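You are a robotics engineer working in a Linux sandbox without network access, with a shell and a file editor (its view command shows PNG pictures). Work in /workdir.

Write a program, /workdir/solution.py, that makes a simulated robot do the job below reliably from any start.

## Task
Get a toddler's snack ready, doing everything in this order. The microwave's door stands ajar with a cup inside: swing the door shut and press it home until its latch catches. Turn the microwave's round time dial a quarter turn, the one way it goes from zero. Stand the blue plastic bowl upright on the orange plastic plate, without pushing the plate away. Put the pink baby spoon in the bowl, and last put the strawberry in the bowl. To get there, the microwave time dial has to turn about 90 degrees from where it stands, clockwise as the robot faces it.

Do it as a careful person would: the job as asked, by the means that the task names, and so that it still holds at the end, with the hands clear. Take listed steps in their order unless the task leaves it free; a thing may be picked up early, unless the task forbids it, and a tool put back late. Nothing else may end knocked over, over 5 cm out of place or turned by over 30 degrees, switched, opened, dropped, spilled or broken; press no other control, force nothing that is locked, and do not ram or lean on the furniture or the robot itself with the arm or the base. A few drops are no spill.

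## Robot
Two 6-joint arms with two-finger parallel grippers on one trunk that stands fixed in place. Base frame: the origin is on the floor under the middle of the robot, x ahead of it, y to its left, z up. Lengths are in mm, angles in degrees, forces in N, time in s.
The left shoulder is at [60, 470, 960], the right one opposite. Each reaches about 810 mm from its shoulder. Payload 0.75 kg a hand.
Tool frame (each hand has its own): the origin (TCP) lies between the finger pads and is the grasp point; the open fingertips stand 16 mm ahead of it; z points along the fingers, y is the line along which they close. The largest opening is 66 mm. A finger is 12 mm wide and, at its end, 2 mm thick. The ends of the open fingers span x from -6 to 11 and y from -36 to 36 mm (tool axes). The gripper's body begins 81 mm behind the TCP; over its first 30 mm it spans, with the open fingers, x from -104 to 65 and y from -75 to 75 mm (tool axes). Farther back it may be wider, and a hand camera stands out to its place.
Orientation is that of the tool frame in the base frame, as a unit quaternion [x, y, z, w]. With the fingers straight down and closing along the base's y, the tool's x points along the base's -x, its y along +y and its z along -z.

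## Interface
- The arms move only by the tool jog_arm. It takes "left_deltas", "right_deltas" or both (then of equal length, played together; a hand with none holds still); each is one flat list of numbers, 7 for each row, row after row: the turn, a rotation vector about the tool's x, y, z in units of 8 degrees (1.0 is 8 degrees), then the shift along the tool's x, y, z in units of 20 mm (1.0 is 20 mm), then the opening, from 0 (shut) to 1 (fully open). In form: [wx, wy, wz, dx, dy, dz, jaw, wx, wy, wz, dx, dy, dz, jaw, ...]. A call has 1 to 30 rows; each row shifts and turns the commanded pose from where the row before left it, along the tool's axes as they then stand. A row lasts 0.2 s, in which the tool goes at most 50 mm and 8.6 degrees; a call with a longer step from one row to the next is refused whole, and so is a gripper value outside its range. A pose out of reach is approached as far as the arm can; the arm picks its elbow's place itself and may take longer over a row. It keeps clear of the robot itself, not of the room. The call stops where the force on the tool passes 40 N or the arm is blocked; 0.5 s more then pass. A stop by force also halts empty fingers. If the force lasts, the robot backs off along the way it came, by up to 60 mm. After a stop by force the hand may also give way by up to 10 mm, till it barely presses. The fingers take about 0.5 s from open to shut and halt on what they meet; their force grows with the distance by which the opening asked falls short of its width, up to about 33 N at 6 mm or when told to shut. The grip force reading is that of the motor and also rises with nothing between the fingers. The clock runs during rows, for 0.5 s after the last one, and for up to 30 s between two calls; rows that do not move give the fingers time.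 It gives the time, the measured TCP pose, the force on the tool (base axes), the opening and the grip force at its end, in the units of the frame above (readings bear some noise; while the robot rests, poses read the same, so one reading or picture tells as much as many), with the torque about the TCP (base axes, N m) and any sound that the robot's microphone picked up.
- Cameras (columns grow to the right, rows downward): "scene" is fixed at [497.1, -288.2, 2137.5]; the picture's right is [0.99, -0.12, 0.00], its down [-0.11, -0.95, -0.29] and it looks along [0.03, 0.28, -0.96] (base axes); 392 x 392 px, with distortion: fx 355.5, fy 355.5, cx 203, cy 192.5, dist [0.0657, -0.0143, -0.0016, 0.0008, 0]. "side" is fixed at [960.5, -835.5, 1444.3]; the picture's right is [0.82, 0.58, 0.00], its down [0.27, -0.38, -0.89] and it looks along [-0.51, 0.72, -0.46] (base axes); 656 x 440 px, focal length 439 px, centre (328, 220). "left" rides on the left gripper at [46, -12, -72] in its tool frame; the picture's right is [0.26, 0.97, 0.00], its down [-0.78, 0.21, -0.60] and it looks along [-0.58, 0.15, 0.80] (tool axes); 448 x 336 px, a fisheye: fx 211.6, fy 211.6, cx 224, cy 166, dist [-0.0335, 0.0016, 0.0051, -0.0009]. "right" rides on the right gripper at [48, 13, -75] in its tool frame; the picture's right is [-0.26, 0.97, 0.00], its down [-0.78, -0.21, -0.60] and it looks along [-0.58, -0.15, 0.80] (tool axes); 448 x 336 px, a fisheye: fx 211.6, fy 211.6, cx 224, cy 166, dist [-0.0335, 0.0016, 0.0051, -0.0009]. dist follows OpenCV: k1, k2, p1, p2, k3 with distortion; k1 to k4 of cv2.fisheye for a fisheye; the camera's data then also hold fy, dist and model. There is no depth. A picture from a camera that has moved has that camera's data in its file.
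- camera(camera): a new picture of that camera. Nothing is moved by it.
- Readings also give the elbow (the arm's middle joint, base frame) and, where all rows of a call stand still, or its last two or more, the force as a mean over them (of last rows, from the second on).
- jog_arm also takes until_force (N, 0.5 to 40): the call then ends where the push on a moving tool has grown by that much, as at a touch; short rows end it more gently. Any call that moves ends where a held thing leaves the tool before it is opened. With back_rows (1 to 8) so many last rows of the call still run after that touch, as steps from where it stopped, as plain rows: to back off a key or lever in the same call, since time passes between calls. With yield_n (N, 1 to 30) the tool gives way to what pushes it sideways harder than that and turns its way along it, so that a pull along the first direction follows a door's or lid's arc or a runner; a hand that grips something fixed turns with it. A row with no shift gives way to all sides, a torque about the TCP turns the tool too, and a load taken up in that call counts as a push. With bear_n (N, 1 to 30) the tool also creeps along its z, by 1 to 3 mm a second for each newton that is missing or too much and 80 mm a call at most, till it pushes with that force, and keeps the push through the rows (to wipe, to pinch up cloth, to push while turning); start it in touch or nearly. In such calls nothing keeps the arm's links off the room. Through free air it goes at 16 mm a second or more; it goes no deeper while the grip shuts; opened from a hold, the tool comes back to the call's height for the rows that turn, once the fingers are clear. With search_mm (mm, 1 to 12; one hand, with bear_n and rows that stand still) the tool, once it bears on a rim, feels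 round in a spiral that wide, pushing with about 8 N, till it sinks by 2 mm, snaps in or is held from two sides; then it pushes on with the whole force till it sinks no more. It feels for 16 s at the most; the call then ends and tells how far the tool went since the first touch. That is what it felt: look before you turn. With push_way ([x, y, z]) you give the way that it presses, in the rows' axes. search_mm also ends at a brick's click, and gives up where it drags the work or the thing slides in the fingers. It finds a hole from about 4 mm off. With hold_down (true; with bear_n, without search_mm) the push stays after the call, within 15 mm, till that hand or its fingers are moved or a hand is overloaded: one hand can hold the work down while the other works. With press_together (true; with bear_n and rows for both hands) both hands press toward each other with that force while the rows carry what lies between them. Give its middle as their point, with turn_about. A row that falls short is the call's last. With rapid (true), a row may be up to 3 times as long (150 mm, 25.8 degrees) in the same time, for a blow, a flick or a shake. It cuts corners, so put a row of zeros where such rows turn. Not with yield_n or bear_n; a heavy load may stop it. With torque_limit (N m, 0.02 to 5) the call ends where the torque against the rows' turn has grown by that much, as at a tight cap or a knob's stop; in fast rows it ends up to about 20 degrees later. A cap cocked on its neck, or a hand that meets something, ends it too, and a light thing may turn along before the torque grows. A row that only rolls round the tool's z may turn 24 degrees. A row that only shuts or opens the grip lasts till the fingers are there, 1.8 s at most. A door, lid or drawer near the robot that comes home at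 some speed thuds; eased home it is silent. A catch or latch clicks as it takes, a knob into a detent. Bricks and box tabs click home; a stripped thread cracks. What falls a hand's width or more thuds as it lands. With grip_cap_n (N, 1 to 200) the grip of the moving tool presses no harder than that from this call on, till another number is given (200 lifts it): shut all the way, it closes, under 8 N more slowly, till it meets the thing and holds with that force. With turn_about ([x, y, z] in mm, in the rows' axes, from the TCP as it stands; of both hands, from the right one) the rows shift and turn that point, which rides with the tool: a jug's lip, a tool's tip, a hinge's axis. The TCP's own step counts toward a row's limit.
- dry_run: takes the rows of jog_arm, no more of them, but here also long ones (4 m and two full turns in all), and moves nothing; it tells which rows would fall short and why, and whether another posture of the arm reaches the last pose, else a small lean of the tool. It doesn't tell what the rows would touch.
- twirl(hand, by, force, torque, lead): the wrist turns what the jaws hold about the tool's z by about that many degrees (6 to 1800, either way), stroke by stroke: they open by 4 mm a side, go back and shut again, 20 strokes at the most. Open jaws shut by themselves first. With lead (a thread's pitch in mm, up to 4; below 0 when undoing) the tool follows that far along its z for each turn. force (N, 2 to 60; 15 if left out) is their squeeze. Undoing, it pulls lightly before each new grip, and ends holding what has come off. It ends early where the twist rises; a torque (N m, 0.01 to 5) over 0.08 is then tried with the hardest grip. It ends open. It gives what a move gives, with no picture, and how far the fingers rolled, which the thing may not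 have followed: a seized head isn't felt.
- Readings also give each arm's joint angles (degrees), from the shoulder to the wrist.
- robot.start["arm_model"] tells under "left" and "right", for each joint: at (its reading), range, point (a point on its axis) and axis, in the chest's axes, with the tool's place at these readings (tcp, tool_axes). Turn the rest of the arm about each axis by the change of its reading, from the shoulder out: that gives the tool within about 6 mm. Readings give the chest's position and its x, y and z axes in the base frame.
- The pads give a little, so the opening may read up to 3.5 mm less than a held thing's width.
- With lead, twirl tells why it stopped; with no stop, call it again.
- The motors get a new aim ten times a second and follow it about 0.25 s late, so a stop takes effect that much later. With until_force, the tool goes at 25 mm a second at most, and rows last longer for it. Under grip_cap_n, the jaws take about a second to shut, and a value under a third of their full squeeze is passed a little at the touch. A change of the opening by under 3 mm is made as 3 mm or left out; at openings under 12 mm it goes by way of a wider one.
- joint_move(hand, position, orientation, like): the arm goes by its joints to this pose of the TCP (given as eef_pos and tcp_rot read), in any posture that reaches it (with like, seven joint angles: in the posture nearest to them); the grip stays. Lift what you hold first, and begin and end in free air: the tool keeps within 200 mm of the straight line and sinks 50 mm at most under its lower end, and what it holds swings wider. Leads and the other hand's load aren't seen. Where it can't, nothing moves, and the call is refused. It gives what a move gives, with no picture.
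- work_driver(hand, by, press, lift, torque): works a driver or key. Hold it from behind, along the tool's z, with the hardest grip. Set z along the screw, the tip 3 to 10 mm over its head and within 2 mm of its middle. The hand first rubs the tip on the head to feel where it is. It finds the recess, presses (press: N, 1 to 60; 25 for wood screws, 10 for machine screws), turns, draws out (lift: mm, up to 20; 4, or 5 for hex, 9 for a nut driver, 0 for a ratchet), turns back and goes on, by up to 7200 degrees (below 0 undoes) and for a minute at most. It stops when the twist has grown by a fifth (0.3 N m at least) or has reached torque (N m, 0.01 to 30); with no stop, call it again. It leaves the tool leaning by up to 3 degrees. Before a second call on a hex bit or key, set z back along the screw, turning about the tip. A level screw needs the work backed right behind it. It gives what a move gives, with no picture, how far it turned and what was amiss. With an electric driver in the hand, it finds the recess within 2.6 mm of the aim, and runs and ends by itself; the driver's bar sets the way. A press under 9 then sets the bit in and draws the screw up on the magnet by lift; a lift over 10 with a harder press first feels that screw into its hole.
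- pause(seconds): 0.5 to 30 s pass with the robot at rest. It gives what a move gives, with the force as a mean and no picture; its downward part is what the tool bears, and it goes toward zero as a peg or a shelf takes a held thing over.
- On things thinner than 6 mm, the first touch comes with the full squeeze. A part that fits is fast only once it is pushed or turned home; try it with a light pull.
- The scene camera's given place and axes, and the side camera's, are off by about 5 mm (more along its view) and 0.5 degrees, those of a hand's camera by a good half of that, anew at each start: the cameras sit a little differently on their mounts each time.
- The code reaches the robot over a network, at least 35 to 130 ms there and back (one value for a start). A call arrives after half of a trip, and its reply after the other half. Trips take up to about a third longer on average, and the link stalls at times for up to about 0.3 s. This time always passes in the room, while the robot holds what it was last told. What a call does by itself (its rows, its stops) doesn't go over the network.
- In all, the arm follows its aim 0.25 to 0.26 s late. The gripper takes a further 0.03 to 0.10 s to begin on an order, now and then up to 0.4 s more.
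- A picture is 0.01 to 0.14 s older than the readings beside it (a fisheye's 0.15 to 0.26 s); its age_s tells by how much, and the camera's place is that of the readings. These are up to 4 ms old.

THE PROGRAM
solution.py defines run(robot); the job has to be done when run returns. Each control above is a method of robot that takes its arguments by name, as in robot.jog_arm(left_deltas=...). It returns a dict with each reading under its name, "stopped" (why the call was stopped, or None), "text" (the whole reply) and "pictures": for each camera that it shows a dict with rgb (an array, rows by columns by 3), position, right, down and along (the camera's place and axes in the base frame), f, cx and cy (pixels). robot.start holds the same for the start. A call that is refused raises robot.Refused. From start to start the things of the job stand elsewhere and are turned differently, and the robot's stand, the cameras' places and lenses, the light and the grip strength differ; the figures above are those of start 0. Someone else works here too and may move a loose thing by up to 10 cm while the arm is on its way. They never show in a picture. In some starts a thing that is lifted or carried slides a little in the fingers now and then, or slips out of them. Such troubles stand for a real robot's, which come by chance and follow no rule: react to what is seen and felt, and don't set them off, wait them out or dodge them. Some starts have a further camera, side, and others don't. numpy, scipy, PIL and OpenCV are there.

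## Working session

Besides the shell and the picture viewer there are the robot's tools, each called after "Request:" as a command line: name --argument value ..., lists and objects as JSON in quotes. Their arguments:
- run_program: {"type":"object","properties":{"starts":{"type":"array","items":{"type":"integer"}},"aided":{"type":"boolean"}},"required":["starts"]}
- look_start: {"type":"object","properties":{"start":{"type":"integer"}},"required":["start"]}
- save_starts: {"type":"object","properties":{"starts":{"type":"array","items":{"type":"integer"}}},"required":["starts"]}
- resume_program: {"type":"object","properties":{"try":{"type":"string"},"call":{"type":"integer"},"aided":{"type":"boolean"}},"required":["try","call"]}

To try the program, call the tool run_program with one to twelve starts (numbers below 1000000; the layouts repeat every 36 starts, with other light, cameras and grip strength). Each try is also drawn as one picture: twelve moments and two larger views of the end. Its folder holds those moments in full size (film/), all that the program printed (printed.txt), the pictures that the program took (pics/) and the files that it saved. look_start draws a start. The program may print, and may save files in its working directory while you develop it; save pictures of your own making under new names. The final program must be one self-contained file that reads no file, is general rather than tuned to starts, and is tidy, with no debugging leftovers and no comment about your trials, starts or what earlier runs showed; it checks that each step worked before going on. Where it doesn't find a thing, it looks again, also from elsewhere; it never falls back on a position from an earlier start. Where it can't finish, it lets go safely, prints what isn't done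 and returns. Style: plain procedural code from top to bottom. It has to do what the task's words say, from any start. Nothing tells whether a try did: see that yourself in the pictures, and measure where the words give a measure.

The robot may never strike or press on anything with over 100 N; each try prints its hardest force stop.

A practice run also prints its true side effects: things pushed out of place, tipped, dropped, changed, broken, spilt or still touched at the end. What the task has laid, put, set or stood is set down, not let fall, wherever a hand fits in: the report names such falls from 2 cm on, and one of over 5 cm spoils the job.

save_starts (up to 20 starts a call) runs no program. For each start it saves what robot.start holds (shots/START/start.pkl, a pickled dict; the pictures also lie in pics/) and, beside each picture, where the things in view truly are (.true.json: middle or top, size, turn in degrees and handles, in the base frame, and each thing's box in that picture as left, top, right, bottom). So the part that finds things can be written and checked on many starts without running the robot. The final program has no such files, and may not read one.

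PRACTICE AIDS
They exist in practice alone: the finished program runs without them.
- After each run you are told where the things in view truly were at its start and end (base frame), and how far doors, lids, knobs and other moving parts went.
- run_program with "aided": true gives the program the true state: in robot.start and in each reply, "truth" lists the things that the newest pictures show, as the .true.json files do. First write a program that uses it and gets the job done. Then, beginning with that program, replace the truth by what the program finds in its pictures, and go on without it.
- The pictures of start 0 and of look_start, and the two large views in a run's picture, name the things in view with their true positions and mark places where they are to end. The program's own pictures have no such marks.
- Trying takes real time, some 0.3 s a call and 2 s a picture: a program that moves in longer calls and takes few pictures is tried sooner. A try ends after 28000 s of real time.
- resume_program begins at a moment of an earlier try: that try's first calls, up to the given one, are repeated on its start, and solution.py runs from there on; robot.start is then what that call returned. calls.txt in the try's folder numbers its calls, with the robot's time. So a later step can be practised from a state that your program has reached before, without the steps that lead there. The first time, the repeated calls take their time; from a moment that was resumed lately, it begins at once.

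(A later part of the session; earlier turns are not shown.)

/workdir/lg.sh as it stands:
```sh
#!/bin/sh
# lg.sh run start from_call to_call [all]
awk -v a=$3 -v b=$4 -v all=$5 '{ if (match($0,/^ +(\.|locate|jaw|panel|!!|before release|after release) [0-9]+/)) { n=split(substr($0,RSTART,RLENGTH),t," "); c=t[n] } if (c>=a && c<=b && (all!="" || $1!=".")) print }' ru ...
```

```bash
cd /workdir; for s in 0 29; do echo == $s; grep -E '^#|!!|plan_put|release' runs/010_start$s/log.txt | sed -e 's/array//g; s/  */ /g; s/\[ /[/g; s/(the readings are from.*//; s/the force on the tool passed its limit//' | grep -v 'before release' | cut -c1-170; done
```

```text
== 0
 !! 15 jog_arm [] stopped in row 3 (left hand):  at 40 N 
 !! 30 jog_arm [] stopped in row 3 (left hand):  at 40 N 
 !! 32 jog_arm [] stopped in row 2 (left hand):  at 40 N 
 !! 33 jog_arm [] stopped in row 2 (left hand):  at 40 N 
 !! 34 jog_arm [] stopped in row 2 (left hand):  at 40 N 
 !! 35 jog_arm [] stopped in row 2 (left hand):  at 40 N 
 !! 36 jog_arm ['heard: click'] stopped in row 2 (left hand):  at 40 N 
# shut_door [] True call 42 t 64.5
# turn_dial [] True call 69 t 105.6
# served 0 off 317 shift [0. 0. 0.] counter 922 call 71 t 110.7
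# pick ['bowl'] True call 90 t 135.7
 plan_put bowl (([558. , 82.6, 944. ]), 'tilt 53 toward 57', 'thing', ([-14.8, 0. , 13.3]), ([0., -14., 0.]), 'goal', 587)
 plan_put bowl (([599.3, -256.6, 946.8]), 'tilt 39 toward 23', 'thing', ([629.7, -300. , 921.2]), ([0., 0., 0.]), 'relay', 472)
 plan_put bowl (([599.8, -257.4, 947.3]), 'tilt 37 toward 21', 'thing', ([629.7, -300. , 921.2]), ([0., 0., 0.]), 'relay', 481)
 after release 122 Tbowl=[629.0, -297.0, 938.0] yaw -8.0 tilt 0 z[915.0, 961.0] Tplate=[623.0, 79.0, 926.0] yaw -69.0 tilt 0 z[915.0, 937.0]
# served 0 off 375 shift [-3.8 -33.6 -0.3] counter 921 call 125 t 180.0
# pick ['bowl'] True call 144 t 204.1
 plan_put bowl (([557.4, 83.7, 944. ]), 'tilt 53 toward 57', 'thing', ([-14.8, 0. , 13.3]), ([0., -14., 0.]), 'goal', 587)
 plan_put bowl (([599.5, -236.9, 949. ]), 'tilt 42 toward 24', 'thing', ([629.7, -280. , 921.6]), ([0., 0., 0.]), 'relay', 472)
 plan_put bowl (([599.7, -237.2, 951. ]), 'tilt 40 toward 23', 'thing', ([629.7, -280. , 921.6]), ([0., 0., 0.]), 'relay', 480)
 after release 176 Tbowl=[628.0, -278.0, 938.0] yaw -8.0 tilt 0 z[915.0, 961.0] Tplate=[623.0, 79.0, 926.0] yaw -69.0 tilt 0 z[915.0, 937.0]
# served 0 off 356 shift [-3.6 -30.8 0.1] counter 922 call 179 t 249.7
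# pick ['bowl'] True call 195 t 270.9
 plan_put bowl (([556.7, 84. , 943.8]), 'tilt 53 toward 57', 'thing', ([-14.8, 0. , 13.3]), ([0., -14., 0.]), 'goal', 587)
 plan_put bowl (([599.6, -257.1, 947. ]), 'tilt 38 toward 19', 'thing', ([629.7, -300. , 921.4]), ([0., 0., 0.]), 'relay', 479)
 plan_put bowl (([599.4, -276.7, 941.3]), 'tilt 42 toward 16', 'thing', ([629.7, -320. , 921.4]), ([0., 0., 0.]), 'relay', 455)
 after release 226 Tbowl=[626.0, -316.0, 938.0] yaw -8.0 tilt 0 z[915.0, 961.0] Tplate=[623.0, 79.0, 926.0] yaw -69.0 tilt 0 z[915.0, 937.0]
# served 0 off 395 shift [-3.8 -31.8 -0.1] counter 921 call 229 t 314.9
# pick ['bowl'] True call 245 t 336.5
 plan_put bowl (([558. , 82.7, 943. ]), 'tilt 53 toward 57', 'thing', ([-14.8, 0. , 13.3]), ([0., -14., 0.]), 'goal', 586)
 plan_put bowl (([599.7, -237.2, 942.8]), 'tilt 42 toward 25', 'thing', ([629.7, -280. , 916.5]), ([0., 0., 0.]), 'relay', 468)
 plan_put bowl (([599.8, -237.3, 945.1]), 'tilt 40 toward 24', 'thing', ([629.7, -280. , 916.5]), ([0., 0., 0.]), 'relay', 475)
 after release 276 Tbowl=[629.0, -278.0, 938.0] yaw -8.0 tilt 0 z[915.0, 961.0] Tplate=[623.0, 79.0, 926.0] yaw -69.0 tilt 0 z[915.0, 937.0]
# served 0 off 357 shift [-4.4 -28.5 -5. ] counter 917 call 279 t 380.8
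# pick ['bowl'] True call 296 t 403.0
 plan_put bowl (([556.5, 83.8, 943.7]), 'tilt 53 toward 57', 'thing', ([-14.8, 0. , 13.3]), ([0., -14., 0.]), 'goal', 586)
 plan_put bowl (([600.5, -258.3, 943.3]), 'tilt 37 toward 15', 'thing', ([629.7, -300. , 917.9]), ([0., 0., 0.]), 'relay', 482)
 plan_put bowl (([600.3, -258.1, 945.4]), 'tilt 36 toward 15', 'thing', ([629.7, -300. , 917.9]), ([0., 0., 0.]), 'relay', 486)
 after release 327 Tbowl=[630.0, -297.0, 938.0] yaw -2.0 tilt 0 z[915.0, 961.0] Tplate=[623.0, 79.0, 926.0] yaw -69.0 tilt 0 z[915.0, 937.0]
# served 0 off 375 shift [-4.4 -30.5 -3.7] counter 918 call 330 t 447.4
# pick ['bowl'] True call 347 t 469.6
 plan_put bowl (([556.8, 83.1, 943.7]), 'tilt 53 toward 57', 'thing', ([-14.8, 0. , 13.3]), ([0., -14., 0.]), 'goal', 586)
 plan_put bowl (([599.6, -237.1, 947.5]), 'tilt 41 toward 23', 'thing', ([629.7, -280. , 920.8]), ([0., 0., 0.]), 'relay', 476)
 plan_put bowl (([600.3, -258.1, 947.7]), 'tilt 37 toward 20', 'thing', ([629.7, -300. , 920.8]), ([0., 0., 0.]), 'relay', 480)
 after release 379 Tbowl=[629.0, -298.0, 938.0] yaw 2.0 tilt 0 z[915.0, 961.0] Tplate=[623.0, 79.0, 926.0] yaw -69.0 tilt 0 z[915.0, 937.0]
# served 0 off 377 shift [-4.5 -33.9 -0.8] counter 921 call 382 t 515.1
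# pick ['bowl'] True call 399 t 537.6
 plan_put bowl (([557. , 83.3, 943.9]), 'tilt 53 toward 57', 'thing', ([-14.8, 0. , 13.3]), ([0., -14., 0.]), 'goal', 586)
 plan_put bowl (([600. , -237.6, 946.1]), 'tilt 41 toward 24', 'thing', ([629.7, -280. , 920.1]), ([0., 0., 0.]), 'relay', 473)
 plan_put bowl (([600.3, -238.1, 947.7]), 'tilt 40 toward 23', 'thing', ([629.7, -280. , 920.1]), ([0., 0., 0.]), 'relay', 479)
 after release 431 Tbowl=[627.0, -279.0, 938.0] yaw 2.0 tilt 0 z[915.0, 961.0] Tplate=[623.0, 79.0, 926.0] yaw -69.0 tilt 0 z[915.0, 937.0]
# served 0 off 357 shift [-3.4 -29.7 -1.4] counter 920 call 434 t 582.9
# pick ['bowl'] True call 452 t 606.4
 plan_put bowl (([556.9, 84. , 943.3]), 'tilt 53 toward 57', 'thing', ([-14.8, 0. , 13.3]), ([0., -14., 0.]), 'goal', 587)
 plan_put bowl (([600.6, -258.4, 945. ]), 'tilt 38 toward 15', 'thing', ([629.7, -300. , 920.4]), ([0., 0., 0.]), 'relay', 478)
 plan_put bowl (([601.1, -259.2, 944.9]), 'tilt 35 toward 11', 'thing', ([629.7, -300. , 920.4]), ([0., 0., 0.]), 'relay', 489)
 after release 484 Tbowl=[631.0, -299.0, 938.0] yaw 4.0 tilt 0 z[915.0, 961.0] Tplate=[623.0, 79.0, 926.0] yaw -69.0 tilt 0 z[915.0, 937.0]
# served 0 off 377 shift [-3.8 -31.8 -1.1] counter 920 call 487 t 652.4
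# pick ['bowl'] True call 512 t 684.6
 plan_put bowl (([514.7, -70.6, 941.4]), 'tilt 26 toward 51', 'thing', ([564.7, -60. , 913.9]), ([0., 0., -0.]), 'relay', 541)
 plan_put bowl (([516.2, -70.3, 940.6]), 'tilt 21 toward 49', 'thing', ([564.7, -60. , 913.9]), ([0., 0., -0.]), 'relay', 561)
 after release 535 Tbowl=[563.0, -62.0, 938.0] yaw 33.0 tilt 0 z[915.0, 961.0] Tplate=[623.0, 79.0, 926.0] yaw -69.0 tilt 0 z[915.0, 937.0]
# served 0 off 155 shift [3.7 -7.7 -7.6] counter 914 call 539 t 719.1
# pick ['bowl'] True call 555 t 742.8
 plan_put bowl (([572.2, 62. , 937.1]), 'tilt 49 toward -62', 'thing', ([-0.2, 0. , 10.2]), ([0., -7., 0.]), 'goal', 522)
 plan_put bowl (([565.2, 63.3, 935.3]), 'tilt 48 toward -64', 'thing', ([-0.2, 0. , 10.2]), ([0., -7., 0.]), 'goal', 523)
 plan_put bowl (([568.5, 38.9, 918.7]), 'tilt 46 toward -69', 'thing', ([0., 0., 7.]), ([0., 0., 0.]), 'goal', 548)
 plan_put bowl (([568. , 35.4, 916.5]), 'tilt 46 toward -64', 'thing', ([0., 0., 7.]), ([0., 0., 0.]), 'goal', 541)
 after release 585 Tbowl=[605.0, 47.0, 944.0] yaw 13.0 tilt 0 z[921.0, 967.0] Tplate=[616.0, 71.0, 926.0] yaw -80.0 tilt 0 z[915.0, 937.0]
# served 0 off 28 shift [-9.7 -41.4 -35.1] counter 886 call 588 t 784.1
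# pick ['bowl'] True call 605 t 807.8
 plan_put bowl (([574.3, 40.1, 940. ]), 'tilt 46 toward -52', 'thing', ([0., 0., 7.]), ([0., 0., -0.]), 'goal', 537)
 plan_put bowl (([564.2, 56.5, 950.6]), 'tilt 47 toward -61', 'thing', ([0., 0., 7.]), ([0., 0., -0.]), 'goal', 529)
 plan_put bowl (([569.9, 42.9, 935.4]), 'tilt 47 toward -61', 'thing', ([0., 0., 7.]), ([0., 0., -0.]), 'goal', 536)
 after release 628 Tbowl=[617.0, 67.0, 944.0] yaw 3.0 tilt 0 z[921.0, 967.0] Tplate=[619.0, 71.0, 926.0] yaw -80.0 tilt 0 z[915.0, 937.0]
# served 1 off 6 shift [-2.4 -13.3 -17.2] counter 904 call 633 t 841.3
# pick ['spoon'] True call 652 t 867.5
 plan_put spoon (([566.7, -407.7, 916.8]), 'tilt 30 toward 105', 'thing', ([564.7, -400. , 914.2]), ([0., 0., 0.]), 'relay', 555)
 plan_put spoon (([567.3, -411.2, 918.9]), 'tilt 31 toward 106', 'thing', ([564.7, -400. , 914.2]), ([0., 0., 0.]), 'relay', 559)
 after release 676 Tspoon=[563.0, -401.0, 919.0] yaw -162.0 tilt 0 z[915.0, 923.0] Tbowl=[617.0, 67.0, 944.0] yaw 3.0 tilt 0 z[921.0, 967.0]
# served 1 off 6 shift [1.8 -4.6 -7.4] counter 914 call 681 t 909.0
# pick ['spoon'] True call 701 t 938.3
 plan_put spoon (([558.3, 6.3, 970.7]), 'tilt 42 toward 45', 'thing', ([-21.6, -21.6, 47. ]), ([-4.2, 4.2, 0. ]), 'goal', 575)
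 plan_put spoon (([562.6, 13.6, 983.1]), 'tilt 45 toward 45', 'thing', ([-21.6, -21.6, 47. ]), ([-4.2, 4.2, 0. ]), 'goal', 577)
 plan_put spoon (([564.7, 13.3, 987.7]), 'tilt 45 toward 45', 'thing', ([-21.6, -21.6, 47. ]), ([-4.2, 4.2, 0. ]), 'goal', 577)
 after release 722 Tspoon=[596.0, 45.0, 958.0] yaw -45.0 tilt 30 z[918.0, 997.0] Tbowl=[617.0, 68.0, 944.0] yaw 3.0 tilt 0 z[921.0, 967.0]
# served 2 off 6 shift [8.5 -1.6 -0.3] counter 921 call 726 t 974.3
# pick ['strawberry'] True call 744 t 999.4
 plan_put strawberry (([606.5, 69. , 945.2]), 'tilt 47 toward -30', 'thing', ([-13.9, 8. , 23. ]), ([-6. , -10.4, 0. ]), 'goal', 541)
 plan_put strawberry (([612.8, 71.4, 946.5]), 'tilt 47 toward -30', 'thing', ([-13.9, 8. , 23. ]), ([-6. , -10.4, 0. ]), 'goal', 545)
 plan_put strawberry (([612.3, 69.5, 944.7]), 'tilt 47 toward -30', 'thing', ([-13.9, 8. , 23. ]), ([-6. , -10.4, 0. ]), 'goal', 545)
 after release 768 Tstrawberry=[595.0, 83.0, 944.0] yaw -102.0 tilt 41 z[917.0, 970.0] Tbowl=[615.0, 70.0, 944.0] yaw 0.0 tilt 0 z[921.0, 967.0]
# served 3 off 5 shift [9. -9.3 -14.9] counter 907 call 773 t 1032.8
== 29
 !! 15 jog_arm [] stopped in row 4 (left hand):  at 40 N 
 !! 29 jog_arm [] stopped in row 3 (left hand):  at 40 N 
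 !! 31 jog_arm ['heard: click'] stopped in row 2 (left hand):  at 40 N 
# shut_door [] True call 37 t 61.4
# turn_dial [] True call 66 t 103.6
# served 0 off 196 shift [0. 0. 0.] counter 928 call 68 t 108.4
# pick ['bowl'] True call 88 t 134.7
 plan_put bowl (([537.5, 83.7, 952.4]), 'tilt 53 toward 57', 'thing', ([-14.8, 0. , 13.3]), ([0., -14., 0.]), 'goal', 575)
 plan_put bowl (([599.8, -298.5, 947.7]), 'tilt 42 toward 20', 'thing', ([628.8, -340. , 920.4]), ([0., 0., 0.]), 'relay', 451)
 plan_put bowl (([599.7, -298.4, 949.5]), 'tilt 41 toward 20', 'thing', ([628.8, -340. , 920.4]), ([0., 0., 0.]), 'relay', 454)
 after release 117 Tbowl=[629.0, -338.0, 938.0] yaw -34.0 tilt 0 z[915.0, 961.0] Tplate=[607.0, 80.0, 926.0] yaw -65.0 tilt 0 z[915.0, 937.0]
# served 0 off 417 shift [-8.3 -18.1 -7.6] counter 920 call 120 t 176.0
# pick ['bowl'] True call 140 t 200.4
 plan_put bowl (([618.1, 3.8, 947.9]), 'tilt 53 toward 33', 'thing', ([0. , -14.8, 13.3]), ([14., -0., 0.]), 'goal', 575)
 plan_put bowl (([595.9, -98.2, 945.4]), 'tilt 45 toward 46', 'thing', ([563.8, -60. , 920.1]), ([0., 0., 0.]), 'relay', 527)
 plan_put bowl (([595.4, -97.6, 945.4]), 'tilt 44 toward 47', 'thing', ([563.8, -60. , 920.1]), ([0., 0., 0.]), 'relay', 531)
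 after release 171 Tbowl=[561.0, -59.0, 938.0] yaw 8.0 tilt 0 z[915.0, 961.0] Tplate=[607.0, 80.0, 926.0] yaw -65.0 tilt 0 z[915.0, 937.0]
# served 0 off 151 shift [-7.9 -13.1 -7.9] counter 920 call 174 t 243.7
# pick ['bowl'] True call 192 t 269.7
 plan_put bowl (([550. , 60.6, 939.6]), 'tilt 49 toward -62', 'thing', ([-0.2, 0. , 10.2]), ([0., -7., 0.]), 'goal', 506)
 plan_put bowl (([558.9, 34.1, 938.8]), 'tilt 46 toward -42', 'thing', ([0., 0., 7.]), ([0., 0., 0.]), 'goal', 527)
 plan_put bowl (([565.7, 38.7, 943.1]), 'tilt 47 toward -45', 'thing', ([0., 0., 7.]), ([0., 0., 0.]), 'goal', 527)
 plan_put bowl (([564.2, 40.5, 944.8]), 'tilt 47 toward -44', 'thing', ([0., 0., 7.]), ([0., 0., 0.]), 'goal', 526)
 after release 226 Tbowl=[602.0, 80.0, 944.0] yaw 34.0 tilt 0 z[921.0, 967.0] Tplate=[607.0, 80.0, 926.0] yaw -66.0 tilt 0 z[915.0, 937.0]
# served 1 off 7 shift [-10.6 -24.7 -20.4] counter 908 call 232 t 315.1
# pick ['spoon'] True call 265 t 361.3
 plan_put spoon (([558.7, -380.7, 926.5]), 'tilt 48 toward 105', 'thing', ([563.8, -400. , 922.6]), ([0., 0., 0.]), 'relay', 555)
 plan_put spoon (([559. , -384.6, 927. ]), 'tilt 46 toward 103', 'thing', ([563.8, -400. , 922.6]), ([0., 0., 0.]), 'relay', 551)
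 after release 291 Tspoon=[561.0, -399.0, 919.0] yaw -162.0 tilt 0 z[915.0, 923.0] Tbowl=[602.0, 80.0, 944.0] yaw 34.0 tilt 0 z[921.0, 967.0]
# served 1 off 6 shift [-6.3 -25.9 -5.4] counter 923 call 296 t 402.1
# pick ['spoon'] True call 317 t 432.5
 plan_put spoon (([541. , 22. , 969.7]), 'tilt 42 toward 45', 'thing', ([-21.6, -21.6, 47. ]), ([-4.2, 4.2, 0. ]), 'goal', 573)
 plan_put spoon (([544.3, 30.6, 984.2]), 'tilt 44 toward 46', 'thing', ([-21.6, -21.6, 47. ]), ([-4.2, 4.2, 0. ]), 'goal', 578)
 plan_put spoon (([512.3, -25.4, 928. ]), 'tilt 50 toward -13', 'thing', ([563.8, -40. , 921.6]), ([0., 0., 0.]), 'relay', 575)
 plan_put spoon (([530.8, 48.9, 991. ]), 'tilt 58 toward 43', 'thing', ([-26.5, -15.3, 47. ]), ([-3. , 5.2, 0. ]), 'goal', 540)
 plan_put spoon (([513.8, -23.4, 928.2]), 'tilt 51 toward -2', 'thing', ([563.8, -40. , 921.7]), ([0., 0., 0.]), 'relay', 548)
 plan_put spoon (([530.8, 48.2, 990.4]), 'tilt 56 toward 56', 'thing', ([-26.5, -15.3, 47. ]), ([-3. , 5.2, 0. ]), 'goal', 550)
 plan_put spoon (([511.9, -24.8, 932.5]), 'tilt 50 toward -11', 'thing', ([563.8, -40. , 925.4]), ([0., 0., 0.]), 'relay', 571)
 after release 377 Tspoon=[565.0, -39.0, 919.0] yaw -103.0 tilt 0 z[915.0, 923.0] Tbowl=[602.0, 80.0, 944.0] yaw 34.0 tilt 0 z[921.0, 967.0]
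# served 1 off 7 shift [0.7 -14.8 -2.6] counter 925 call 382 t 528.3
# pick ['spoon'] True call 403 t 558.2
 plan_put spoon (([544.8, 112.5, 976.7]), 'tilt 30 toward -30', 'thing', ([-29.1, 16.8, 41.7]), ([9. , 15.6, 0. ]), 'goal', 539)
 plan_put spoon (([538.5, 114.9, 976.3]), 'tilt 30 toward -30', 'thing', ([-29.1, 16.8, 41.7]), ([9. , 15.6, 0. ]), 'goal', 533)
 plan_put spoon (([535.9, 114. , 975.6]), 'tilt 30 toward -30', 'thing', ([-29.1, 16.8, 41.7]), ([9. , 15.6, 0. ]), 'goal', 532)
 after release 424 Tspoon=[577.0, 96.0, 958.0] yaw -116.0 tilt 30 z[919.0, 996.0] Tbowl=[602.0, 80.0, 944.0] yaw 34.0 tilt 0 z[921.0, 967.0]
# served 2 off 8 shift [-3.1 -23.3 -20.3] counter 908 call 428 t 587.8
# pick ['strawberry'] True call 446 t 612.9
 plan_put strawberry (([617.3, 79.2, 945.2]), 'tilt 47 toward -30', 'thing', ([12.9, 6.4, 23. ]), ([-6. , -10.4, 0. ]), 'goal', 543)
 plan_put strawberry (([618.8, 76.6, 946.9]), 'tilt 47 toward -30', 'thing', ([12.9, 6.4, 23. ]), ([-6. , -10.4, 0. ]), 'goal', 546)
 plan_put strawberry (([619.3, 77.7, 947.4]), 'tilt 47 toward -30', 'thing', ([12.9, 6.4, 23. ]), ([-6. , -10.4, 0. ]), 'goal', 546)
 after release 470 Tstrawberry=[628.0, 93.0, 944.0] yaw -52.0 tilt 48 z[920.0, 968.0] Tbowl=[602.0, 84.0, 944.0] yaw 51.0 tilt 0 z[921.0, 967.0]
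# served 3 off 12 shift [-2.3 -26.1 -18.6] counter 909 call 475 t 646.6
```

```bash
cd /workdir; W=150 ./lg.sh 010 1 0 75 a | head -90
```

```text
 . 1 reach r [274.2 -469.9 1142.9] err [-0.8 0.1 -2.1] F [10.0, 0.4, 10.0] w 66.0 J [0, -23, 0, 94, 0, 110, 0] d 455 b [0. -0.4]
 . 2 find_microwave l [365.2 150.1 1130.1] err [0.2 0.1 -4.9] F [-1.1, 13.6, -5.0] w 66.0 J [72, -3, 0, 105, -74, 70, 95] d 415 b [0.3 0. ]
 panel 3 (([759.3, 141.6, 1037.3]), ([-1.5, -1.1, -0.3])) 1.8
 . 4 reach l [477.6 151.3 1108.9] err [-1.6 -0.3 1.6] F [-7.5, 7.5, -1.3] w 66.0 J [56, 6, 0, 98, -78, 54, 95] d 441 b [0.2 -0.3]
 panel 5 (([756.5, 146.2, 1031. ]), ([-1.1, -0.2, 0.3])) 2.2
 . 6 shut_door l [468.5 325.1 1113. ] err [2. -1.1 -3. ] F [13.9, -6.6, 5.9] w 0.0 J [19, -21, 0, 120, 5, 18, -5] d 351 b [0.7 0. ]
 . 7 shut_door l [542.5 387.1 1109.6] err [0.1 0.9 3.5] F [-13.9, -3.5, -4.1] w 0.0 J [-2, -8, 0, 109, 60, 31, -70] d 397 b [0.3 -0.2]
 . 8 shut_door l [586.2 345. 1105.5] err [-0.7 0. -0.5] F [-14.3, 4.0, -3.2] w 0.0 J [9, 0, 0, 101, 37, 20, -41] d 429 b [0.3 -0.1]
 . 9 shut_door l [639.7 316.4 1107.7] err [0.8 2.5 1.7] F [-16.9, 5.7, -6.5] w 0.0 J [15, 10, 0, 88, -4, 18, 4] d 475 b [0.1 -0.3]
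 . 10 shut_door l [686.3 296.8 1106.7] err [-0.2 0. 0.7] F [-19.6, 9.2, -6.2] w 0.0 J [18, 20, 0, 73, -22, 25, 24] d 520 b [0. -0.4]
 . 11 shut_door l [716. 290.5 1105.4] err [-0.2 -0.1 -0.6] F [-23.3, 10.5, -6.8] w 0.0 J [19, 28, 0, 61, -26, 31, 30] d 550 b [0.1 -0.2]
 . 12 shut_door l [734.3 287.3 1105.7] err [0.6 -1.1 -0.3] F [-24.6, 11.0, -8.1] w 0.0 J [20, 33, 0, 52, -28, 35, 31] d 567 b [0.3 0. ]
 . 13 press_door l [736.3 287.7 1106.5] err [-1. 0.4 0.5] F [-24.6, 10.8, -8.8] w 0.0 J [21, 34, 0, 50, -31, 37, 35] d 572 b [-0.1 -0.7]
 . 14 press_door l [739.5 286.5 1105.2] err [0.1 -0.7 -0.8] F [-26.3, 11.8, -8.9] w 0.0 J [21, 35, 0, 48, -31, 38, 35] d 574 b [-0.1 -1. ]
 . 15 press_door l [741.2 286. 1105.8] err [-1.3 -1.2 -0.2] F [-33.7, 12.6, -9.7] w 0.0 J [21, 36, 0, 46, -29, 40, 33] d 579 b [0.1 -0.3]
 . 16 press_door l [743.2 285.7 1105.8] err [-1. -1.5 -0.2] F [-5.0, -2.0, 6.3] w 0.0 J [21, 37, 0, 45, -30, 40, 34] d 579 b [0.1 -0.1]
 !! 17 jog_arm [] stopped in row 4 (left hand):  at 40 N 
 . 17 press_door l [743.3 285.1 1105.6] err [-2.9 -2.1 -0.4] F [-12.5, 4.0, -2.2] w 0.0 J [21, 37, 0, 45, -29, 40, 33] d 580 b [0. 0.]
 pressed False False [-13.3 -2.1 -0.4] Tdoor=2.1
 . 18 shut_door l [708.5 290.1 1097.4] err [2. 2.9 -8.6] F [26.9, -10.3, 4.6] w 0.0 J [22, 28, 0, 62, -36, 35, 40] d 548 b [0.6 -0.1]
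 . 19 shut_door l [626.9 246.8 1090.7] err [0.4 0.6 -0.3] F [17.8, -11.6, 0.0] w 0.0 J [29, 14, 0, 90, -71, 24, 78] d 468 b [0.5 -0.3]
 . 20 reach l [664.9 167.9 1038.5] err [-0.8 -0.9 3. ] F [-14.4, 9.1, 2.8] w 0.0 J [32, 28, 0, 85, -126, 21, 130] d 485 b [0.2 -0.6]
 . 21 reach l [666.6 168.8 1036.5] err [0.9 -0. 1. ] F [-15.5, 9.4, 1.6] w 0.0 J [32, 29, 0, 84, -124, 22, 129] d 487 b [0.3 -0.2]
 jaw 22 66 w 66.0 grip 0.0
 panel 23 (([756.9, 150.4, 1030.9]), ([-1.2, 1.1, -0.2])) 2.3
 door 2.2 Tdoor=2.6
 . 24 shut_door l [626.1 245.2 1090.1] err [-0.8 -5.2 -0.8] F [17.6, -8.2, -2.0] w 0.0 J [29, 13, 0, 90, -73, 24, 80] d 466 b [0.6 -0.4]
 . 25 shut_door l [685.5 300.8 1109.8] err [-1.4 -0.2 3.9] F [-20.2, 6.7, -7.1] w 0.0 J [18, 20, 0, 73, -22, 25, 25] d 519 b [0.1 -0.6]
 . 26 shut_door l [717.1 299.9 1105.9] err [0.5 5.1 0. ] F [-21.9, 9.2, -7.0] w 0.0 J [18, 27, 0, 61, -25, 30, 28] d 548 b [-0. -0.7]
 . 27 shut_door l [734.6 292.4 1105.8] err [0.4 -0.3 -0.1] F [-24.9, 10.5, -8.2] w 0.0 J [19, 33, 0, 53, -26, 34, 30] d 566 b [-0. -0.7]
 . 28 press_door l [737.1 291.1 1106.4] err [-0.5 -0.3 0.5] F [-25.0, 11.5, -9.3] w 0.0 J [20, 34, 0, 50, -31, 37, 34] d 571 b [-0.2 -1. ]
 . 29 press_door l [740.4 290.8 1105.5] err [0.3 -0.7 -0.4] F [-26.3, 11.9, -8.5] w 0.0 J [20, 36, 0, 48, -30, 38, 34] d 575 b [0.1 -0.4]
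 . 30 press_door l [742.1 290.6 1105.9] err [-1.3 -0.8 0. ] F [-26.7, 9.6, -6.5] w 0.0 J [20, 36, 0, 47, -30, 39, 33] d 577 b [0.1 -0.3]
 . 31 press_door l [743.8 290.4 1105.7] err [-1.3 -1. -0.2] F [-24.0, 6.4, -2.0] w 0.0 J [20, 36, 0, 46, -29, 39, 33] d 578 b [-0. -0.4]
 !! 32 jog_arm [] stopped in row 3 (left hand):  at 40 N 
 . 32 press_door l [744.8 289.6 1105.5] err [-2. -1.9 -0.4] F [7.4, -2.9, 6.4] w 0.0 J [20, 37, 0, 45, -29, 39, 32] d 579 b [0. 0.]
 !! 33 jog_arm [] stopped in row 2 (left hand):  at 40 N 
 !! 34 jog_arm [] stopped in row 2 (left hand):  at 40 N 
 !! 35 jog_arm [] stopped in row 2 (left hand):  at 40 N 
 !! 36 jog_arm [] stopped in row 2 (left hand):  at 40 N 
 !! 37 jog_arm [] stopped in row 2 (left hand):  at 40 N 
 !! 38 jog_arm [] stopped in row 2 (left hand):  at 40 N 
 !! 39 jog_arm ['heard: click'] stopped in row 2 (left hand):  at 40 N 
 pressed True True [-7.7 -2.7 -12.8] Tdoor=0.0
 !! 40 jog_arm [] stopped in row 2 (left hand):  at 40 N 
 . 40 shut_door l [744. 288.2 1097.9] err [37.1 -3.2 -8. ] F [-29.8, 11.0, -12.0] w 0.0 J [20, 41, 0, 35, -24, 49, 27] d 592 b [0. 0.]
 . 41 shut_door l [632. 252.8 1074.6] err [5.1 2.4 -16.3] F [17.7, -9.9, -0.5] w 0.0 J [28, 15, 0, 90, -70, 24, 78] d 468 b [1.6 0.2]
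 . 42 reach l [664.9 167.9 1038.9] err [-0.5 -2. 3.5] F [-15.1, 10.5, 2.5] w 0.0 J [33, 29, 0, 84, -120, 23, 125] d 488 b [1.4 0.3]
 . 43 reach l [664.7 168.9 1037. ] err [-0.8 -1. 1.6] F [3.2, -0.7, 5.7] w 0.0 J [33, 29, 0, 84, -120, 24, 127] d 487 b [1.4 0.2]
 jaw 44 66 w 65.7 grip 0.2
 panel 45 (([757. , 150.7, 1031. ]), ([-1.3, 1. , -0.2])) 2.1
 door -0.8 Tdoor=0.0
# shut_door [] True call 45 t 71.8
 . 46 reach l [664.8 168.7 1036.8] err [-0.7 -1.5 1.3] F [-16.0, 7.9, 2.8] w 65.7 J [33, 29, 0, 84, -121, 24, 127] d 487 b [1.4 0.2]
 panel 47 (([757. , 151. , 1030.7]), ([-1.2, 1.1, 0. ])) 2.2
 dial -3 Tdial=0.0
 . 48 reach l [705. 158.8 1038.5] err [0.1 -0.2 1.5] F [-19.0, 9.0, 2.1] w 25.7 J [32, 36, 0, 71, -112, 21, 118] d 525 b [1.1 0. ]
 . 49 reach l [705.2 159.3 1037.9] err [0.4 0.3 0.9] F [-11.1, 4.8, 3.7] w 25.7 J [32, 36, 0, 71, -111, 21, 117] d 525 b [1.1 0. ]
 . 50 reach l [725.7 154. 1032.9] err [-0.4 -0.6 -0.7] F [-18.7, 8.7, 3.0] w 25.7 J [31, 41, 0, 63, -103, 19, 109] d 544 b [1.1 0.1]
 . 51 creep l [728.7 154.2 1033.1] err [0.5 0.6 0.6] F [-18.3, 8.4, 2.9] w 25.7 J [31, 42, 0, 62, -102, 19, 108] d 547 b [1.1 0.2]
 . 52 creep l [730.2 153.5 1032.4] err [-0.6 0.4 0.2] F [-19.4, 9.3, 4.1] w 25.7 J [31, 42, 0, 62, -102, 19, 107] d 548 b [1. -0.1]
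 . 53 creep l [733.6 153.1 1031.8] err [0.3 0.4 -0.2] F [-18.5, 8.8, 3.2] w 25.7 J [30, 43, 0, 60, -100, 19, 105] d 551 b [1. 0.]
 . 54 creep l [735.8 152. 1031.4] err [-0. -0.2 -0.2] F [-20.1, 9.4, 3.7] w 25.7 J [30, 44, 0, 59, -100, 19, 105] d 553 b [1.1 0. ]
 . 55 creep l [738.4 152.1 1031.2] err [0. 0.3 -0.1] F [-20.2, 8.2, 3.6] w 25.7 J [30, 44, 0, 58, -98, 19, 103] d 555 b [1.1 0. ]
 . 56 creep l [740.8 151.3 1030.8] err [-0.1 -0.1 -0.2] F [-19.4, 9.6, 4.4] w 25.7 J [30, 45, 0, 57, -97, 19, 102] d 558 b [1.2 0.1]
 . 57 creep l [742.4 150.1 1031.1] err [-1.1 -0.8 0.5] F [-30.4, 12.7, 5.1] w 26.2 J [30, 45, 0, 56, -94, 18, 100] d 560 b [1. -0.]
 jaw 58 0 w 13.1 grip 12.3
 !! 59 jog_arm [] stopped in row 8 (left hand):  at 40 N 
 . 59 turn_dial l [744.2 151.6 1030.6] err [0.7 0.7 -0.1] F [-6.3, 1.7, 0.6] w 13.1 J [30, 46, 0, 55, -93, 18, 73] d 561 b [0. 0.]
 jaw 60 30 w 30.1 grip 0.1
 . 61 creep l [740.4 151.7 1022.1] err [2.2 4.6 -8.6] F [16.1, -9.8, -7.9] w 30.2 J [30, 45, 0, 57, -96, 18, 77] d 557 b [0.4 -0.5]
 . 62 creep l [737.9 153.2 1031. ] err [2.8 4.6 -0.4] F [16.8, -9.3, -8.0] w 30.2 J [30, 44, 0, 58, -96, 18, 76] d 556 b [0.6 -0.2]
 . 63 creep l [731.9 148. 1031.5] err [-0.1 -2.1 -0.5] F [22.7, -10.3, -7.0] w 30.2 J [31, 43, 0, 60, -99, 18, 79] d 552 b [0.7 0.1]
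 . 64 creep l [728.6 151. 1033.2] err [-0.2 -0.5 0.5] F [22.6, -10.2, -6.5] w 30.2 J [31, 42, 0, 62, -101, 19, 82] d 548 b [0.7 0.1]
 . 65 creep l [724.9 152.8 1032.9] err [-0.8 -0.3 -0.4] F [22.9, -11.3, -6.9] w 30.2 J [31, 41, 0, 63, -102, 19, 82] d 545 b [0.6 -0.2]
 . 66 creep l [722.7 154.8 1034.6] err [0.2 0.2 0.6] F [17.5, -10.0, -5.8] w 30.2 J [31, 40, 0, 64, -103, 19, 84] d 542 b [0.6 -0. ]
 . 67 creep l [719.5 156.6 1034.4] err [0.2 0.6 -0.2] F [22.5, -10.4, -6.8] w 30.2 J [31, 40, 0, 66, -105, 19, 86] d 538 b [0.5 -0.1]
 . 68 turn_dial l [685.2 163.2 1039.7] err [-0.3 0.1 -0.5] F [20.9, -11.0, -5.2] w 30.2 J [32, 33, 0, 77, -115, 22, 97] d 508 b [0.6 -0.3]
 . 69 reach l [665.7 169.6 1034.7] err [0.3 -0.8 -0.5] F [19.0, -9.8, -3.2] w 30.2 J [33, 29, 0, 84, -120, 23, 126] d 488 b [0.7 -0.2]
 jaw 70 66 w 66.0 grip 0.0
 panel 71 (([757. , 151. , 1031.4]), ([-1.3, 0.8, 0.1])) 2.2
 dial 19 Tdial=23.2
 . 72 reach l [703.3 157.2 1044. ] err [-1.6 -1.8 6.1] F [-18.4, 9.5, 1.1] w 34.0 J [32, 36, 0, 71, -110, 21, 94] d 526 b [0.2 -0.3]
 . 73 reach l [704.6 159.2 1038.6] err [-0.3 0.1 0.7] F [-17.6, 8.1, 3.1] w 26.0 J [32, 36, 0, 71, -109, 21, 93] d 526 b [0.1 -0.3]
 . 74 reach l [725.6 154.5 1034.5] err [-0.5 -0.1 0.1] F [-18.1, 8.8, 2.6] w 26.0 J [31, 41, 0, 63, -101, 19, 85] d 545 b [0.1 -0.3]
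 . 75 creep l [728.7 154.5 1034.9] err [0.6 0.4 0.9] F [-19.2, 8.5, 3.0] w 26.0 J [31, 42, 0, 62, -102, 19, 85] d 547 b [0.1 -0.3]
```

```bash
cd /workdir; W=175 ./lg.sh 010 0 69 104; echo ...; W=175 ./lg.sh 010 0 540 632 | grep -v plan_pick
```

```text
 panel 69 (([759.7, 243.3, 1036.8]), ([0.5, 1.8, 0.8])) 1.3
 dial 87 Tdial=88.6
# turn_dial [] True call 69 t 105.6
 locate 71 plate fixed (([623.8, 84. , 922.3]), 3, ([-0., 0., 0.])) Tplate=[623.0, 79.0, 926.0] yaw -69.0 tilt 0 z[915.0, 937.0] 0.0
 locate 71 bowl fixed (([729.3, -214.6, 921.9]), -161, ([-0., 0., 0.])) Tbowl=[732.0, -220.0, 938.0] yaw 7.0 tilt 0 z[915.0, 961.0] 0.0
# served 0 off 317 shift [0. 0. 0.] counter 922 call 71 t 110.7
 locate 72 spoon fixed (([659.7, -404.2, 921.6]), 154, ([-0., 0., 0.])) Tspoon=[662.0, -410.0, 919.0] yaw 64.0 tilt 0 z[915.0, 923.0] 0.0
 locate 72 strawberry fixed (([590.3, 235. , 921.5]), 90, ([0., 0., 0.])) Tstrawberry=[590.0, 230.0, 931.0] yaw -90.0 tilt 0 z[915.0, 948.0] 0.0
 plan_pick bowl ('right', ([-51. , 9. , 27.5]), 'tilt 46 toward 67', ([689.6, -181.3, 949.4]), 'tilt 49 toward 32', 548) 0.3
 locate 74 bowl hand (([731.7, -226. , 915.1]), -161, ([-3.4, 1.1, 0. ])) Tbowl=[732.0, -220.0, 938.0] yaw 7.0 tilt 0 z[915.0, 961.0] 0.1
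 plan_pick bowl ('right', ([-51. , 9. , 27.5]), 'tilt 46 toward 67', ([692.1, -192.7, 942.5]), 'tilt 49 toward 32', 544) 0.3
 locate 76 bowl hand (([733.2, -225.2, 915.5]), -161, ([-3.2, 1.1, 0. ])) Tbowl=[732.0, -220.0, 938.0] yaw 7.0 tilt 0 z[915.0, 961.0] 0.1
 plan_pick bowl ('right', ([-51. , 9. , 27.5]), 'tilt 46 toward 67', ([693.6, -191.9, 943. ]), 'tilt 49 toward 32', 546) 0.3
 locate 78 bowl hand (([734.4, -225. , 915.7]), -161, ([-3.6, 1.7, 0. ])) Tbowl=[732.0, -220.0, 938.0] yaw 7.0 tilt 0 z[915.0, 961.0] 0.0
 plan_pick bowl ('right', ([-51. , 9. , 27.5]), 'tilt 46 toward 67', ([694.7, -191.7, 943.1]), 'tilt 49 toward 32', 547) 0.3
 jaw 89 0 w 5.3 grip 33.1
# pick ['bowl'] True call 90 t 135.7
 plan_put bowl (([558. , 82.6, 944. ]), 'tilt 53 toward 57', 'thing', ([-14.8, 0. , 13.3]), ([0., -14., 0.]), 'goal', 587)
 locate 96 bowl hand held (([598.8, 56.1, 969.4]), 0, ([-4.2, 9.9, 0. ])) Tbowl=[586.0, 57.0, 996.0] yaw 48.0 tilt 25 z[939.0, 1052.0] 0.0
 hold bowl 5.3 [-52.1 9.2 25.6] [-3.3 10.2 -8.7] 
 locate 96 plate hand (([619.9, 50.3, 921.2]), 3, ([-7.1, -2.2, 0. ])) Tplate=[623.0, 79.0, 926.0] yaw -69.0 tilt 0 z[915.0, 937.0] 0.1
 plan_put bowl (([599.3, -256.6, 946.8]), 'tilt 39 toward 23', 'thing', ([629.7, -300. , 921.2]), ([0., 0., 0.]), 'relay', 472)
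 locate 103 bowl hand held (([630.4, -299.1, 941.5]), -45, ([-1.5, 2. , 0. ])) Tbowl=[629.0, -297.0, 965.0] yaw -8.0 tilt 2 z[939.0, 991.0] 0.0
 hold bowl 5.0 [-51.2 9. 26.1] [-2.5 0.3 -1.2] 
 plan_put bowl (([599.8, -257.4, 947.3]), 'tilt 37 toward 21', 'thing', ([629.7, -300. , 921.2]), ([0., 0., 0.]), 'relay', 481)
...
 locate 540 spoon fixed (([663.3, -411.8, 914.3]), 154, ([0., 0., 0.])) Tspoon=[662.0, -410.0, 919.0] yaw 64.0 tilt 0 z[915.0, 923.0] 0.1
 locate 540 strawberry fixed (([594.7, 227.4, 913.3]), 90, ([0., 0., 0.])) Tstrawberry=[590.0, 230.0, 931.0] yaw -90.0 tilt 0 z[915.0, 948.0] 0.0
 locate 542 bowl hand (([562.4, -66.8, 907.1]), 15, ([-1.5, -0.7, 0. ])) Tbowl=[563.0, -62.0, 938.0] yaw 33.0 tilt 0 z[915.0, 961.0] 0.1
 locate 544 bowl hand (([562. , -70. , 903.7]), 15, ([-1. , 0.2, 0. ])) Tbowl=[563.0, -62.0, 938.0] yaw 33.0 tilt 0 z[915.0, 961.0] 0.1
 locate 546 bowl hand (([563.2, -70.8, 904.6]), 15, ([-0.8, 0.3, 0. ])) Tbowl=[563.0, -62.0, 938.0] yaw 33.0 tilt 0 z[915.0, 961.0] 0.1
 jaw 554 0 w 3.6 grip 33.0
# pick ['bowl'] True call 555 t 742.8
 plan_put bowl (([572.2, 62. , 937.1]), 'tilt 49 toward -62', 'thing', ([-0.2, 0. , 10.2]), ([0., -7., 0.]), 'goal', 522)
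 locate 562 bowl hand held (([612.5, 93. , 958.3]), 0, ([-0.9, 7. , 0. ])) Tbowl=[609.0, 103.0, 995.0] yaw 27.0 tilt 17 z[950.0, 1039.0] 0.0
 hold bowl 3.6 [-51.7 -9.1 25.5] [-1.2 6.9 4.4] 
 locate 562 plate hand (([619.8, 72.5, 906.2]), 3, ([-1.9, -2.1, 0. ])) Tplate=[623.0, 79.0, 926.0] yaw -69.0 tilt 0 z[915.0, 937.0] 0.1
 plan_put bowl (([565.2, 63.3, 935.3]), 'tilt 48 toward -64', 'thing', ([-0.2, 0. , 10.2]), ([0., -7., 0.]), 'goal', 523)
 locate 565 bowl hand held (([612.3, 89.6, 943.6]), 0, ([-0.6, -0.8, 0. ])) Tbowl=[609.0, 98.0, 972.0] yaw 30.0 tilt 10 z[935.0, 1008.0] 0.0
 hold bowl 3.6 [-52.3 -9.2 24. ] [-0.6 -0.8 0.3] 
 locate 565 plate hand (([620.8, 48.1, 887.8]), 3, ([2.4, -0.6, 0. ])) Tplate=[623.0, 79.0, 926.0] yaw -69.0 tilt 0 z[915.0, 937.0] 0.1
 plan_put bowl (([568.5, 38.9, 918.7]), 'tilt 46 toward -69', 'thing', ([0., 0., 7.]), ([0., 0., 0.]), 'goal', 548)
 locate 568 bowl hand held (([610.1, 57.7, 921.2]), 0, ([-0.1, -0.7, 0. ])) Tbowl=[613.0, 69.0, 950.0] yaw 30.0 tilt 4 z[921.0, 979.0] 0.0
 hold bowl 3.6 [-48.3 -8.5 23.1] [-0.1 -0.7 4.4] 
 locate 568 plate hand (([616.3, 43.9, 886.4]), 3, ([0.5, -0.7, 0. ])) Tplate=[623.0, 79.0, 926.0] yaw -69.0 tilt 0 z[915.0, 937.0] 0.1
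 plan_put bowl (([568. , 35.4, 916.5]), 'tilt 46 toward -64', 'thing', ([0., 0., 7.]), ([0., 0., 0.]), 'goal', 541)
 before release 578 Tbowl=[620.0, 53.0, 948.0] yaw 33.0 tilt 8 z[914.0, 982.0] Tplate=[623.0, 78.0, 926.0] yaw -69.0 tilt 0 z[915.0, 937.0]
 jaw 579 26 w 25.4 grip 0.0
 after release 585 Tbowl=[605.0, 47.0, 944.0] yaw 13.0 tilt 0 z[921.0, 967.0] Tplate=[616.0, 71.0, 926.0] yaw -80.0 tilt 0 z[915.0, 937.0]
 locate 588 plate fixed (([607.9, 35.9, 887. ]), 3, ([-0., -0., 0.])) Tplate=[616.0, 71.0, 926.0] yaw -80.0 tilt 0 z[915.0, 937.0] 0.1
 locate 588 bowl fixed (([594.8, 10.9, 892.7]), 0, ([0., -0., 0.])) Tbowl=[605.0, 47.0, 944.0] yaw 13.0 tilt 0 z[921.0, 967.0] 0.1
# served 0 off 28 shift [-9.7 -41.4 -35.1] counter 886 call 588 t 784.1
 locate 589 spoon fixed (([650. , -445.5, 886.9]), 154, ([0., 0., 0.])) Tspoon=[662.0, -410.0, 919.0] yaw 64.0 tilt 0 z[915.0, 923.0] 0.1
 locate 589 strawberry fixed (([581.3, 194. , 885.8]), 90, ([0., 0., 0.])) Tstrawberry=[590.0, 230.0, 931.0] yaw -90.0 tilt 0 z[915.0, 948.0] 0.1
 locate 591 bowl hand (([608.3, 39.3, 910.1]), 0, ([-2.4, -0.2, 0. ])) Tbowl=[605.0, 47.0, 944.0] yaw 13.0 tilt 0 z[921.0, 967.0] 0.1
 locate 593 bowl hand (([608.6, 35.9, 910.6]), 0, ([-2.3, -0.5, 0. ])) Tbowl=[605.0, 47.0, 944.0] yaw 13.0 tilt 0 z[921.0, 967.0] 0.1
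 locate 596 bowl hand (([608., 37., 912.]), 0, ([-1.7, -0.7, 0. ])) Tbowl=[605.0, 47.0, 944.0] yaw 13.0 tilt 0 z[921.0, 967.0] 0.1
 jaw 604 0 w 3.6 grip 33.2
# pick ['bowl'] True call 605 t 807.8
 plan_put bowl (([574.3, 40.1, 940. ]), 'tilt 46 toward -52', 'thing', ([0., 0., 7.]), ([0., 0., -0.]), 'goal', 537)
 locate 609 bowl hand held (([602.6, 86.1, 955.9]), 15, ([-4.3, 5.9, 0. ])) Tbowl=[602.0, 91.0, 992.0] yaw 5.0 tilt 8 z[959.0, 1025.0] 0.0
 hold bowl 3.6 [-50.1 -8.8 24.9] [-2.6 6.8 -1.2] 
 locate 609 plate hand (([610.3, 78. , 918.7]), 3, ([-7. , 1.6, 0. ])) Tplate=[618.0, 72.0, 926.0] yaw -80.0 tilt 0 z[915.0, 937.0] 0.1
 plan_put bowl (([564.2, 56.5, 950.6]), 'tilt 47 toward -61', 'thing', ([0., 0., 7.]), ([0., 0., -0.]), 'goal', 529)
 locate 612 bowl hand held (([601.2, 92.8, 952.3]), 15, ([-0.2, -0.5, 0. ])) Tbowl=[602.0, 98.0, 982.0] yaw 4.0 tilt 3 z[955.0, 1009.0] 0.0
 hold bowl 3.6 [-49.3 -8.7 24. ] [-0.4 -0.4 -0.5] 
 locate 612 plate hand (([615.2, 64. , 904.4]), 3, ([-1.8, -0.8, 0. ])) Tplate=[618.0, 72.0, 926.0] yaw -80.0 tilt 0 z[915.0, 937.0] 0.1
 plan_put bowl (([569.9, 42.9, 935.4]), 'tilt 47 toward -61', 'thing', ([0., 0., 7.]), ([0., 0., -0.]), 'goal', 536)
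 before release 621 Tbowl=[616.0, 67.0, 946.0] yaw 2.0 tilt 4 z[917.0, 975.0] Tplate=[619.0, 72.0, 926.0] yaw -80.0 tilt 0 z[915.0, 937.0]
 jaw 622 26 w 26.4 grip 0.1
 after release 628 Tbowl=[617.0, 67.0, 944.0] yaw 3.0 tilt 0 z[921.0, 967.0] Tplate=[619.0, 71.0, 926.0] yaw -80.0 tilt 0 z[915.0, 937.0]
 locate 631 plate fixed (([618. , 63.4, 904.9]), 3, ([-0., 0., 0.])) Tplate=[619.0, 71.0, 926.0] yaw -80.0 tilt 0 z[915.0, 937.0] 0.0
 locate 631 bowl fixed (([613.3, 59.7, 910.9]), 15, ([0., -0., 0.])) Tbowl=[617.0, 67.0, 944.0] yaw 3.0 tilt 0 z[921.0, 967.0] 0.0
 area spoon 0
 area spoon 56
# served 1 off 6 shift [-2.4 -13.3 -17.2] counter 904 call 633 t 841.3
```

```bash
cd /workdir; for s in 0 1 6 24 26 29; do echo == $s; grep -E 'locate.* hand +\(' runs/010_start$s/log.txt | grep -E 'plate' | sed -e 's/array//g; s/  */ /g; s/\[ /[/g' | cut -c1-130; done
```

```text
== 0
 locate 96 plate hand (([619.9, 50.3, 921.2]), 3, ([-7.1, -2.2, 0. ])) Tplate=[623.0, 79.0, 926.0] yaw -69.0 tilt 0 z[915.0, 937.0
 locate 150 plate hand (([620.5, 53.2, 921.6]), 3, ([-6.6, -2.2, 0. ])) Tplate=[623.0, 79.0, 926.0] yaw -69.0 tilt 0 z[915.0, 937.
 locate 201 plate hand (([620.2, 52.2, 921.4]), 3, ([-7.2, -2.2, 0. ])) Tplate=[623.0, 79.0, 926.0] yaw -69.0 tilt 0 z[915.0, 937.
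 locate 251 plate hand (([619.6, 55.6, 916.5]), 3, ([-4.4, -0.9, 0. ])) Tplate=[623.0, 79.0, 926.0] yaw -69.0 tilt 0 z[915.0, 937.
 locate 302 plate hand (([619.3, 53.4, 917.9]), 3, ([-5.4, -1.1, 0. ])) Tplate=[623.0, 79.0, 926.0] yaw -69.0 tilt 0 z[915.0, 937.
 locate 353 plate hand (([619.2, 50.1, 920.8]), 3, ([-7.1, -1.7, 0. ])) Tplate=[623.0, 79.0, 926.0] yaw -69.0 tilt 0 z[915.0, 937.
 locate 405 plate hand (([620.3, 54.3, 920.1]), 3, ([-6.6, -1.6, 0. ])) Tplate=[623.0, 79.0, 926.0] yaw -69.0 tilt 0 z[915.0, 937.
 locate 458 plate hand (([620. , 52.3, 920.4]), 3, ([-7.8, -1.5, 0. ])) Tplate=[623.0, 79.0, 926.0] yaw -69.0 tilt 0 z[915.0, 937.
 locate 562 plate hand (([619.8, 72.5, 906.2]), 3, ([-1.9, -2.1, 0. ])) Tplate=[623.0, 79.0, 926.0] yaw -69.0 tilt 0 z[915.0, 937.
 locate 565 plate hand (([620.8, 48.1, 887.8]), 3, ([2.4, -0.6, 0. ])) Tplate=[623.0, 79.0, 926.0] yaw -69.0 tilt 0 z[915.0, 937.0
 locate 568 plate hand (([616.3, 43.9, 886.4]), 3, ([0.5, -0.7, 0. ])) Tplate=[623.0, 79.0, 926.0] yaw -69.0 tilt 0 z[915.0, 937.0
 locate 609 plate hand (([610.3, 78. , 918.7]), 3, ([-7. , 1.6, 0. ])) Tplate=[618.0, 72.0, 926.0] yaw -80.0 tilt 0 z[915.0, 937.0
 locate 612 plate hand (([615.2, 64. , 904.4]), 3, ([-1.8, -0.8, 0. ])) Tplate=[618.0, 72.0, 926.0] yaw -80.0 tilt 0 z[915.0, 937.
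== 1
 locate 127 plate hand (([616.3, -68.7, 901. ]), 58, ([0.2, -1.3, 0. ])) Tplate=[606.0, -62.0, 926.0] yaw -2.0 tilt 0 z[915.0, 937
 locate 130 plate hand (([614.2, -66.6, 907.8]), 58, ([-0.3, -0.3, 0. ])) Tplate=[606.0, -62.0, 926.0] yaw -2.0 tilt 0 z[915.0, 93
== 6
 locate 75 plate hand (([584.3, -120.7, 910.9]), -10, ([0.2, -0.7, 0. ])) Tplate=[583.0, -118.0, 926.0] yaw -104.0 tilt 0 z[915.0,
 locate 78 plate hand (([584.3, -120.1, 911.5]), -10, ([0.2, -1. , 0. ])) Tplate=[583.0, -118.0, 926.0] yaw -104.0 tilt 0 z[915.0,
== 24
 locate 77 plate hand (([582. , 22.4, 906.8]), -24, ([0.1, -1.7, 0. ])) Tplate=[574.0, 31.0, 926.0] yaw 89.0 tilt 0 z[915.0, 937.0
 locate 80 plate hand (([585.4, 20.7, 903.2]), -24, ([-0.3, -1. , 0. ])) Tplate=[574.0, 31.0, 926.0] yaw 89.0 tilt 0 z[915.0, 937.
== 26
 locate 87 plate hand (([523.4, 0.3, 911.8]), 9, ([1.3, 1.5, 0. ])) Tplate=[524.0, -6.0, 926.0] yaw -180.0 tilt 0 z[915.0, 937.0] 
 locate 90 plate hand (([523.7, -0.3, 911.4]), 9, ([1.7, 0.8, 0. ])) Tplate=[524.0, -6.0, 926.0] yaw -180.0 tilt 0 z[915.0, 937.0]
== 29
 locate 94 plate hand (([606. , 78.6, 920.4]), 42, ([-2.6, -0.2, 0. ])) Tplate=[607.0, 80.0, 926.0] yaw -65.0 tilt 0 z[915.0, 937.
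 locate 146 plate hand (([606.3, 84.1, 920.1]), 42, ([-0.2, 0.6, 0. ])) Tplate=[607.0, 80.0, 926.0] yaw -65.0 tilt 0 z[915.0, 937.
 locate 199 plate hand (([599.7, 68.2, 905. ]), 42, ([-4.7, 2.2, 0. ])) Tplate=[607.0, 80.0, 926.0] yaw -65.0 tilt 0 z[915.0, 937.
 locate 205 plate hand (([606.1, 72.5, 906.7]), 42, ([-4.9, 1.9, 0. ])) Tplate=[607.0, 80.0, 926.0] yaw -65.0 tilt 0 z[915.0, 937.
 locate 208 plate hand (([605.1, 74.9, 907.5]), 42, ([-4.5, 0.6, 0. ])) Tplate=[607.0, 80.0, 926.0] yaw -65.0 tilt 0 z[915.0, 937.
```

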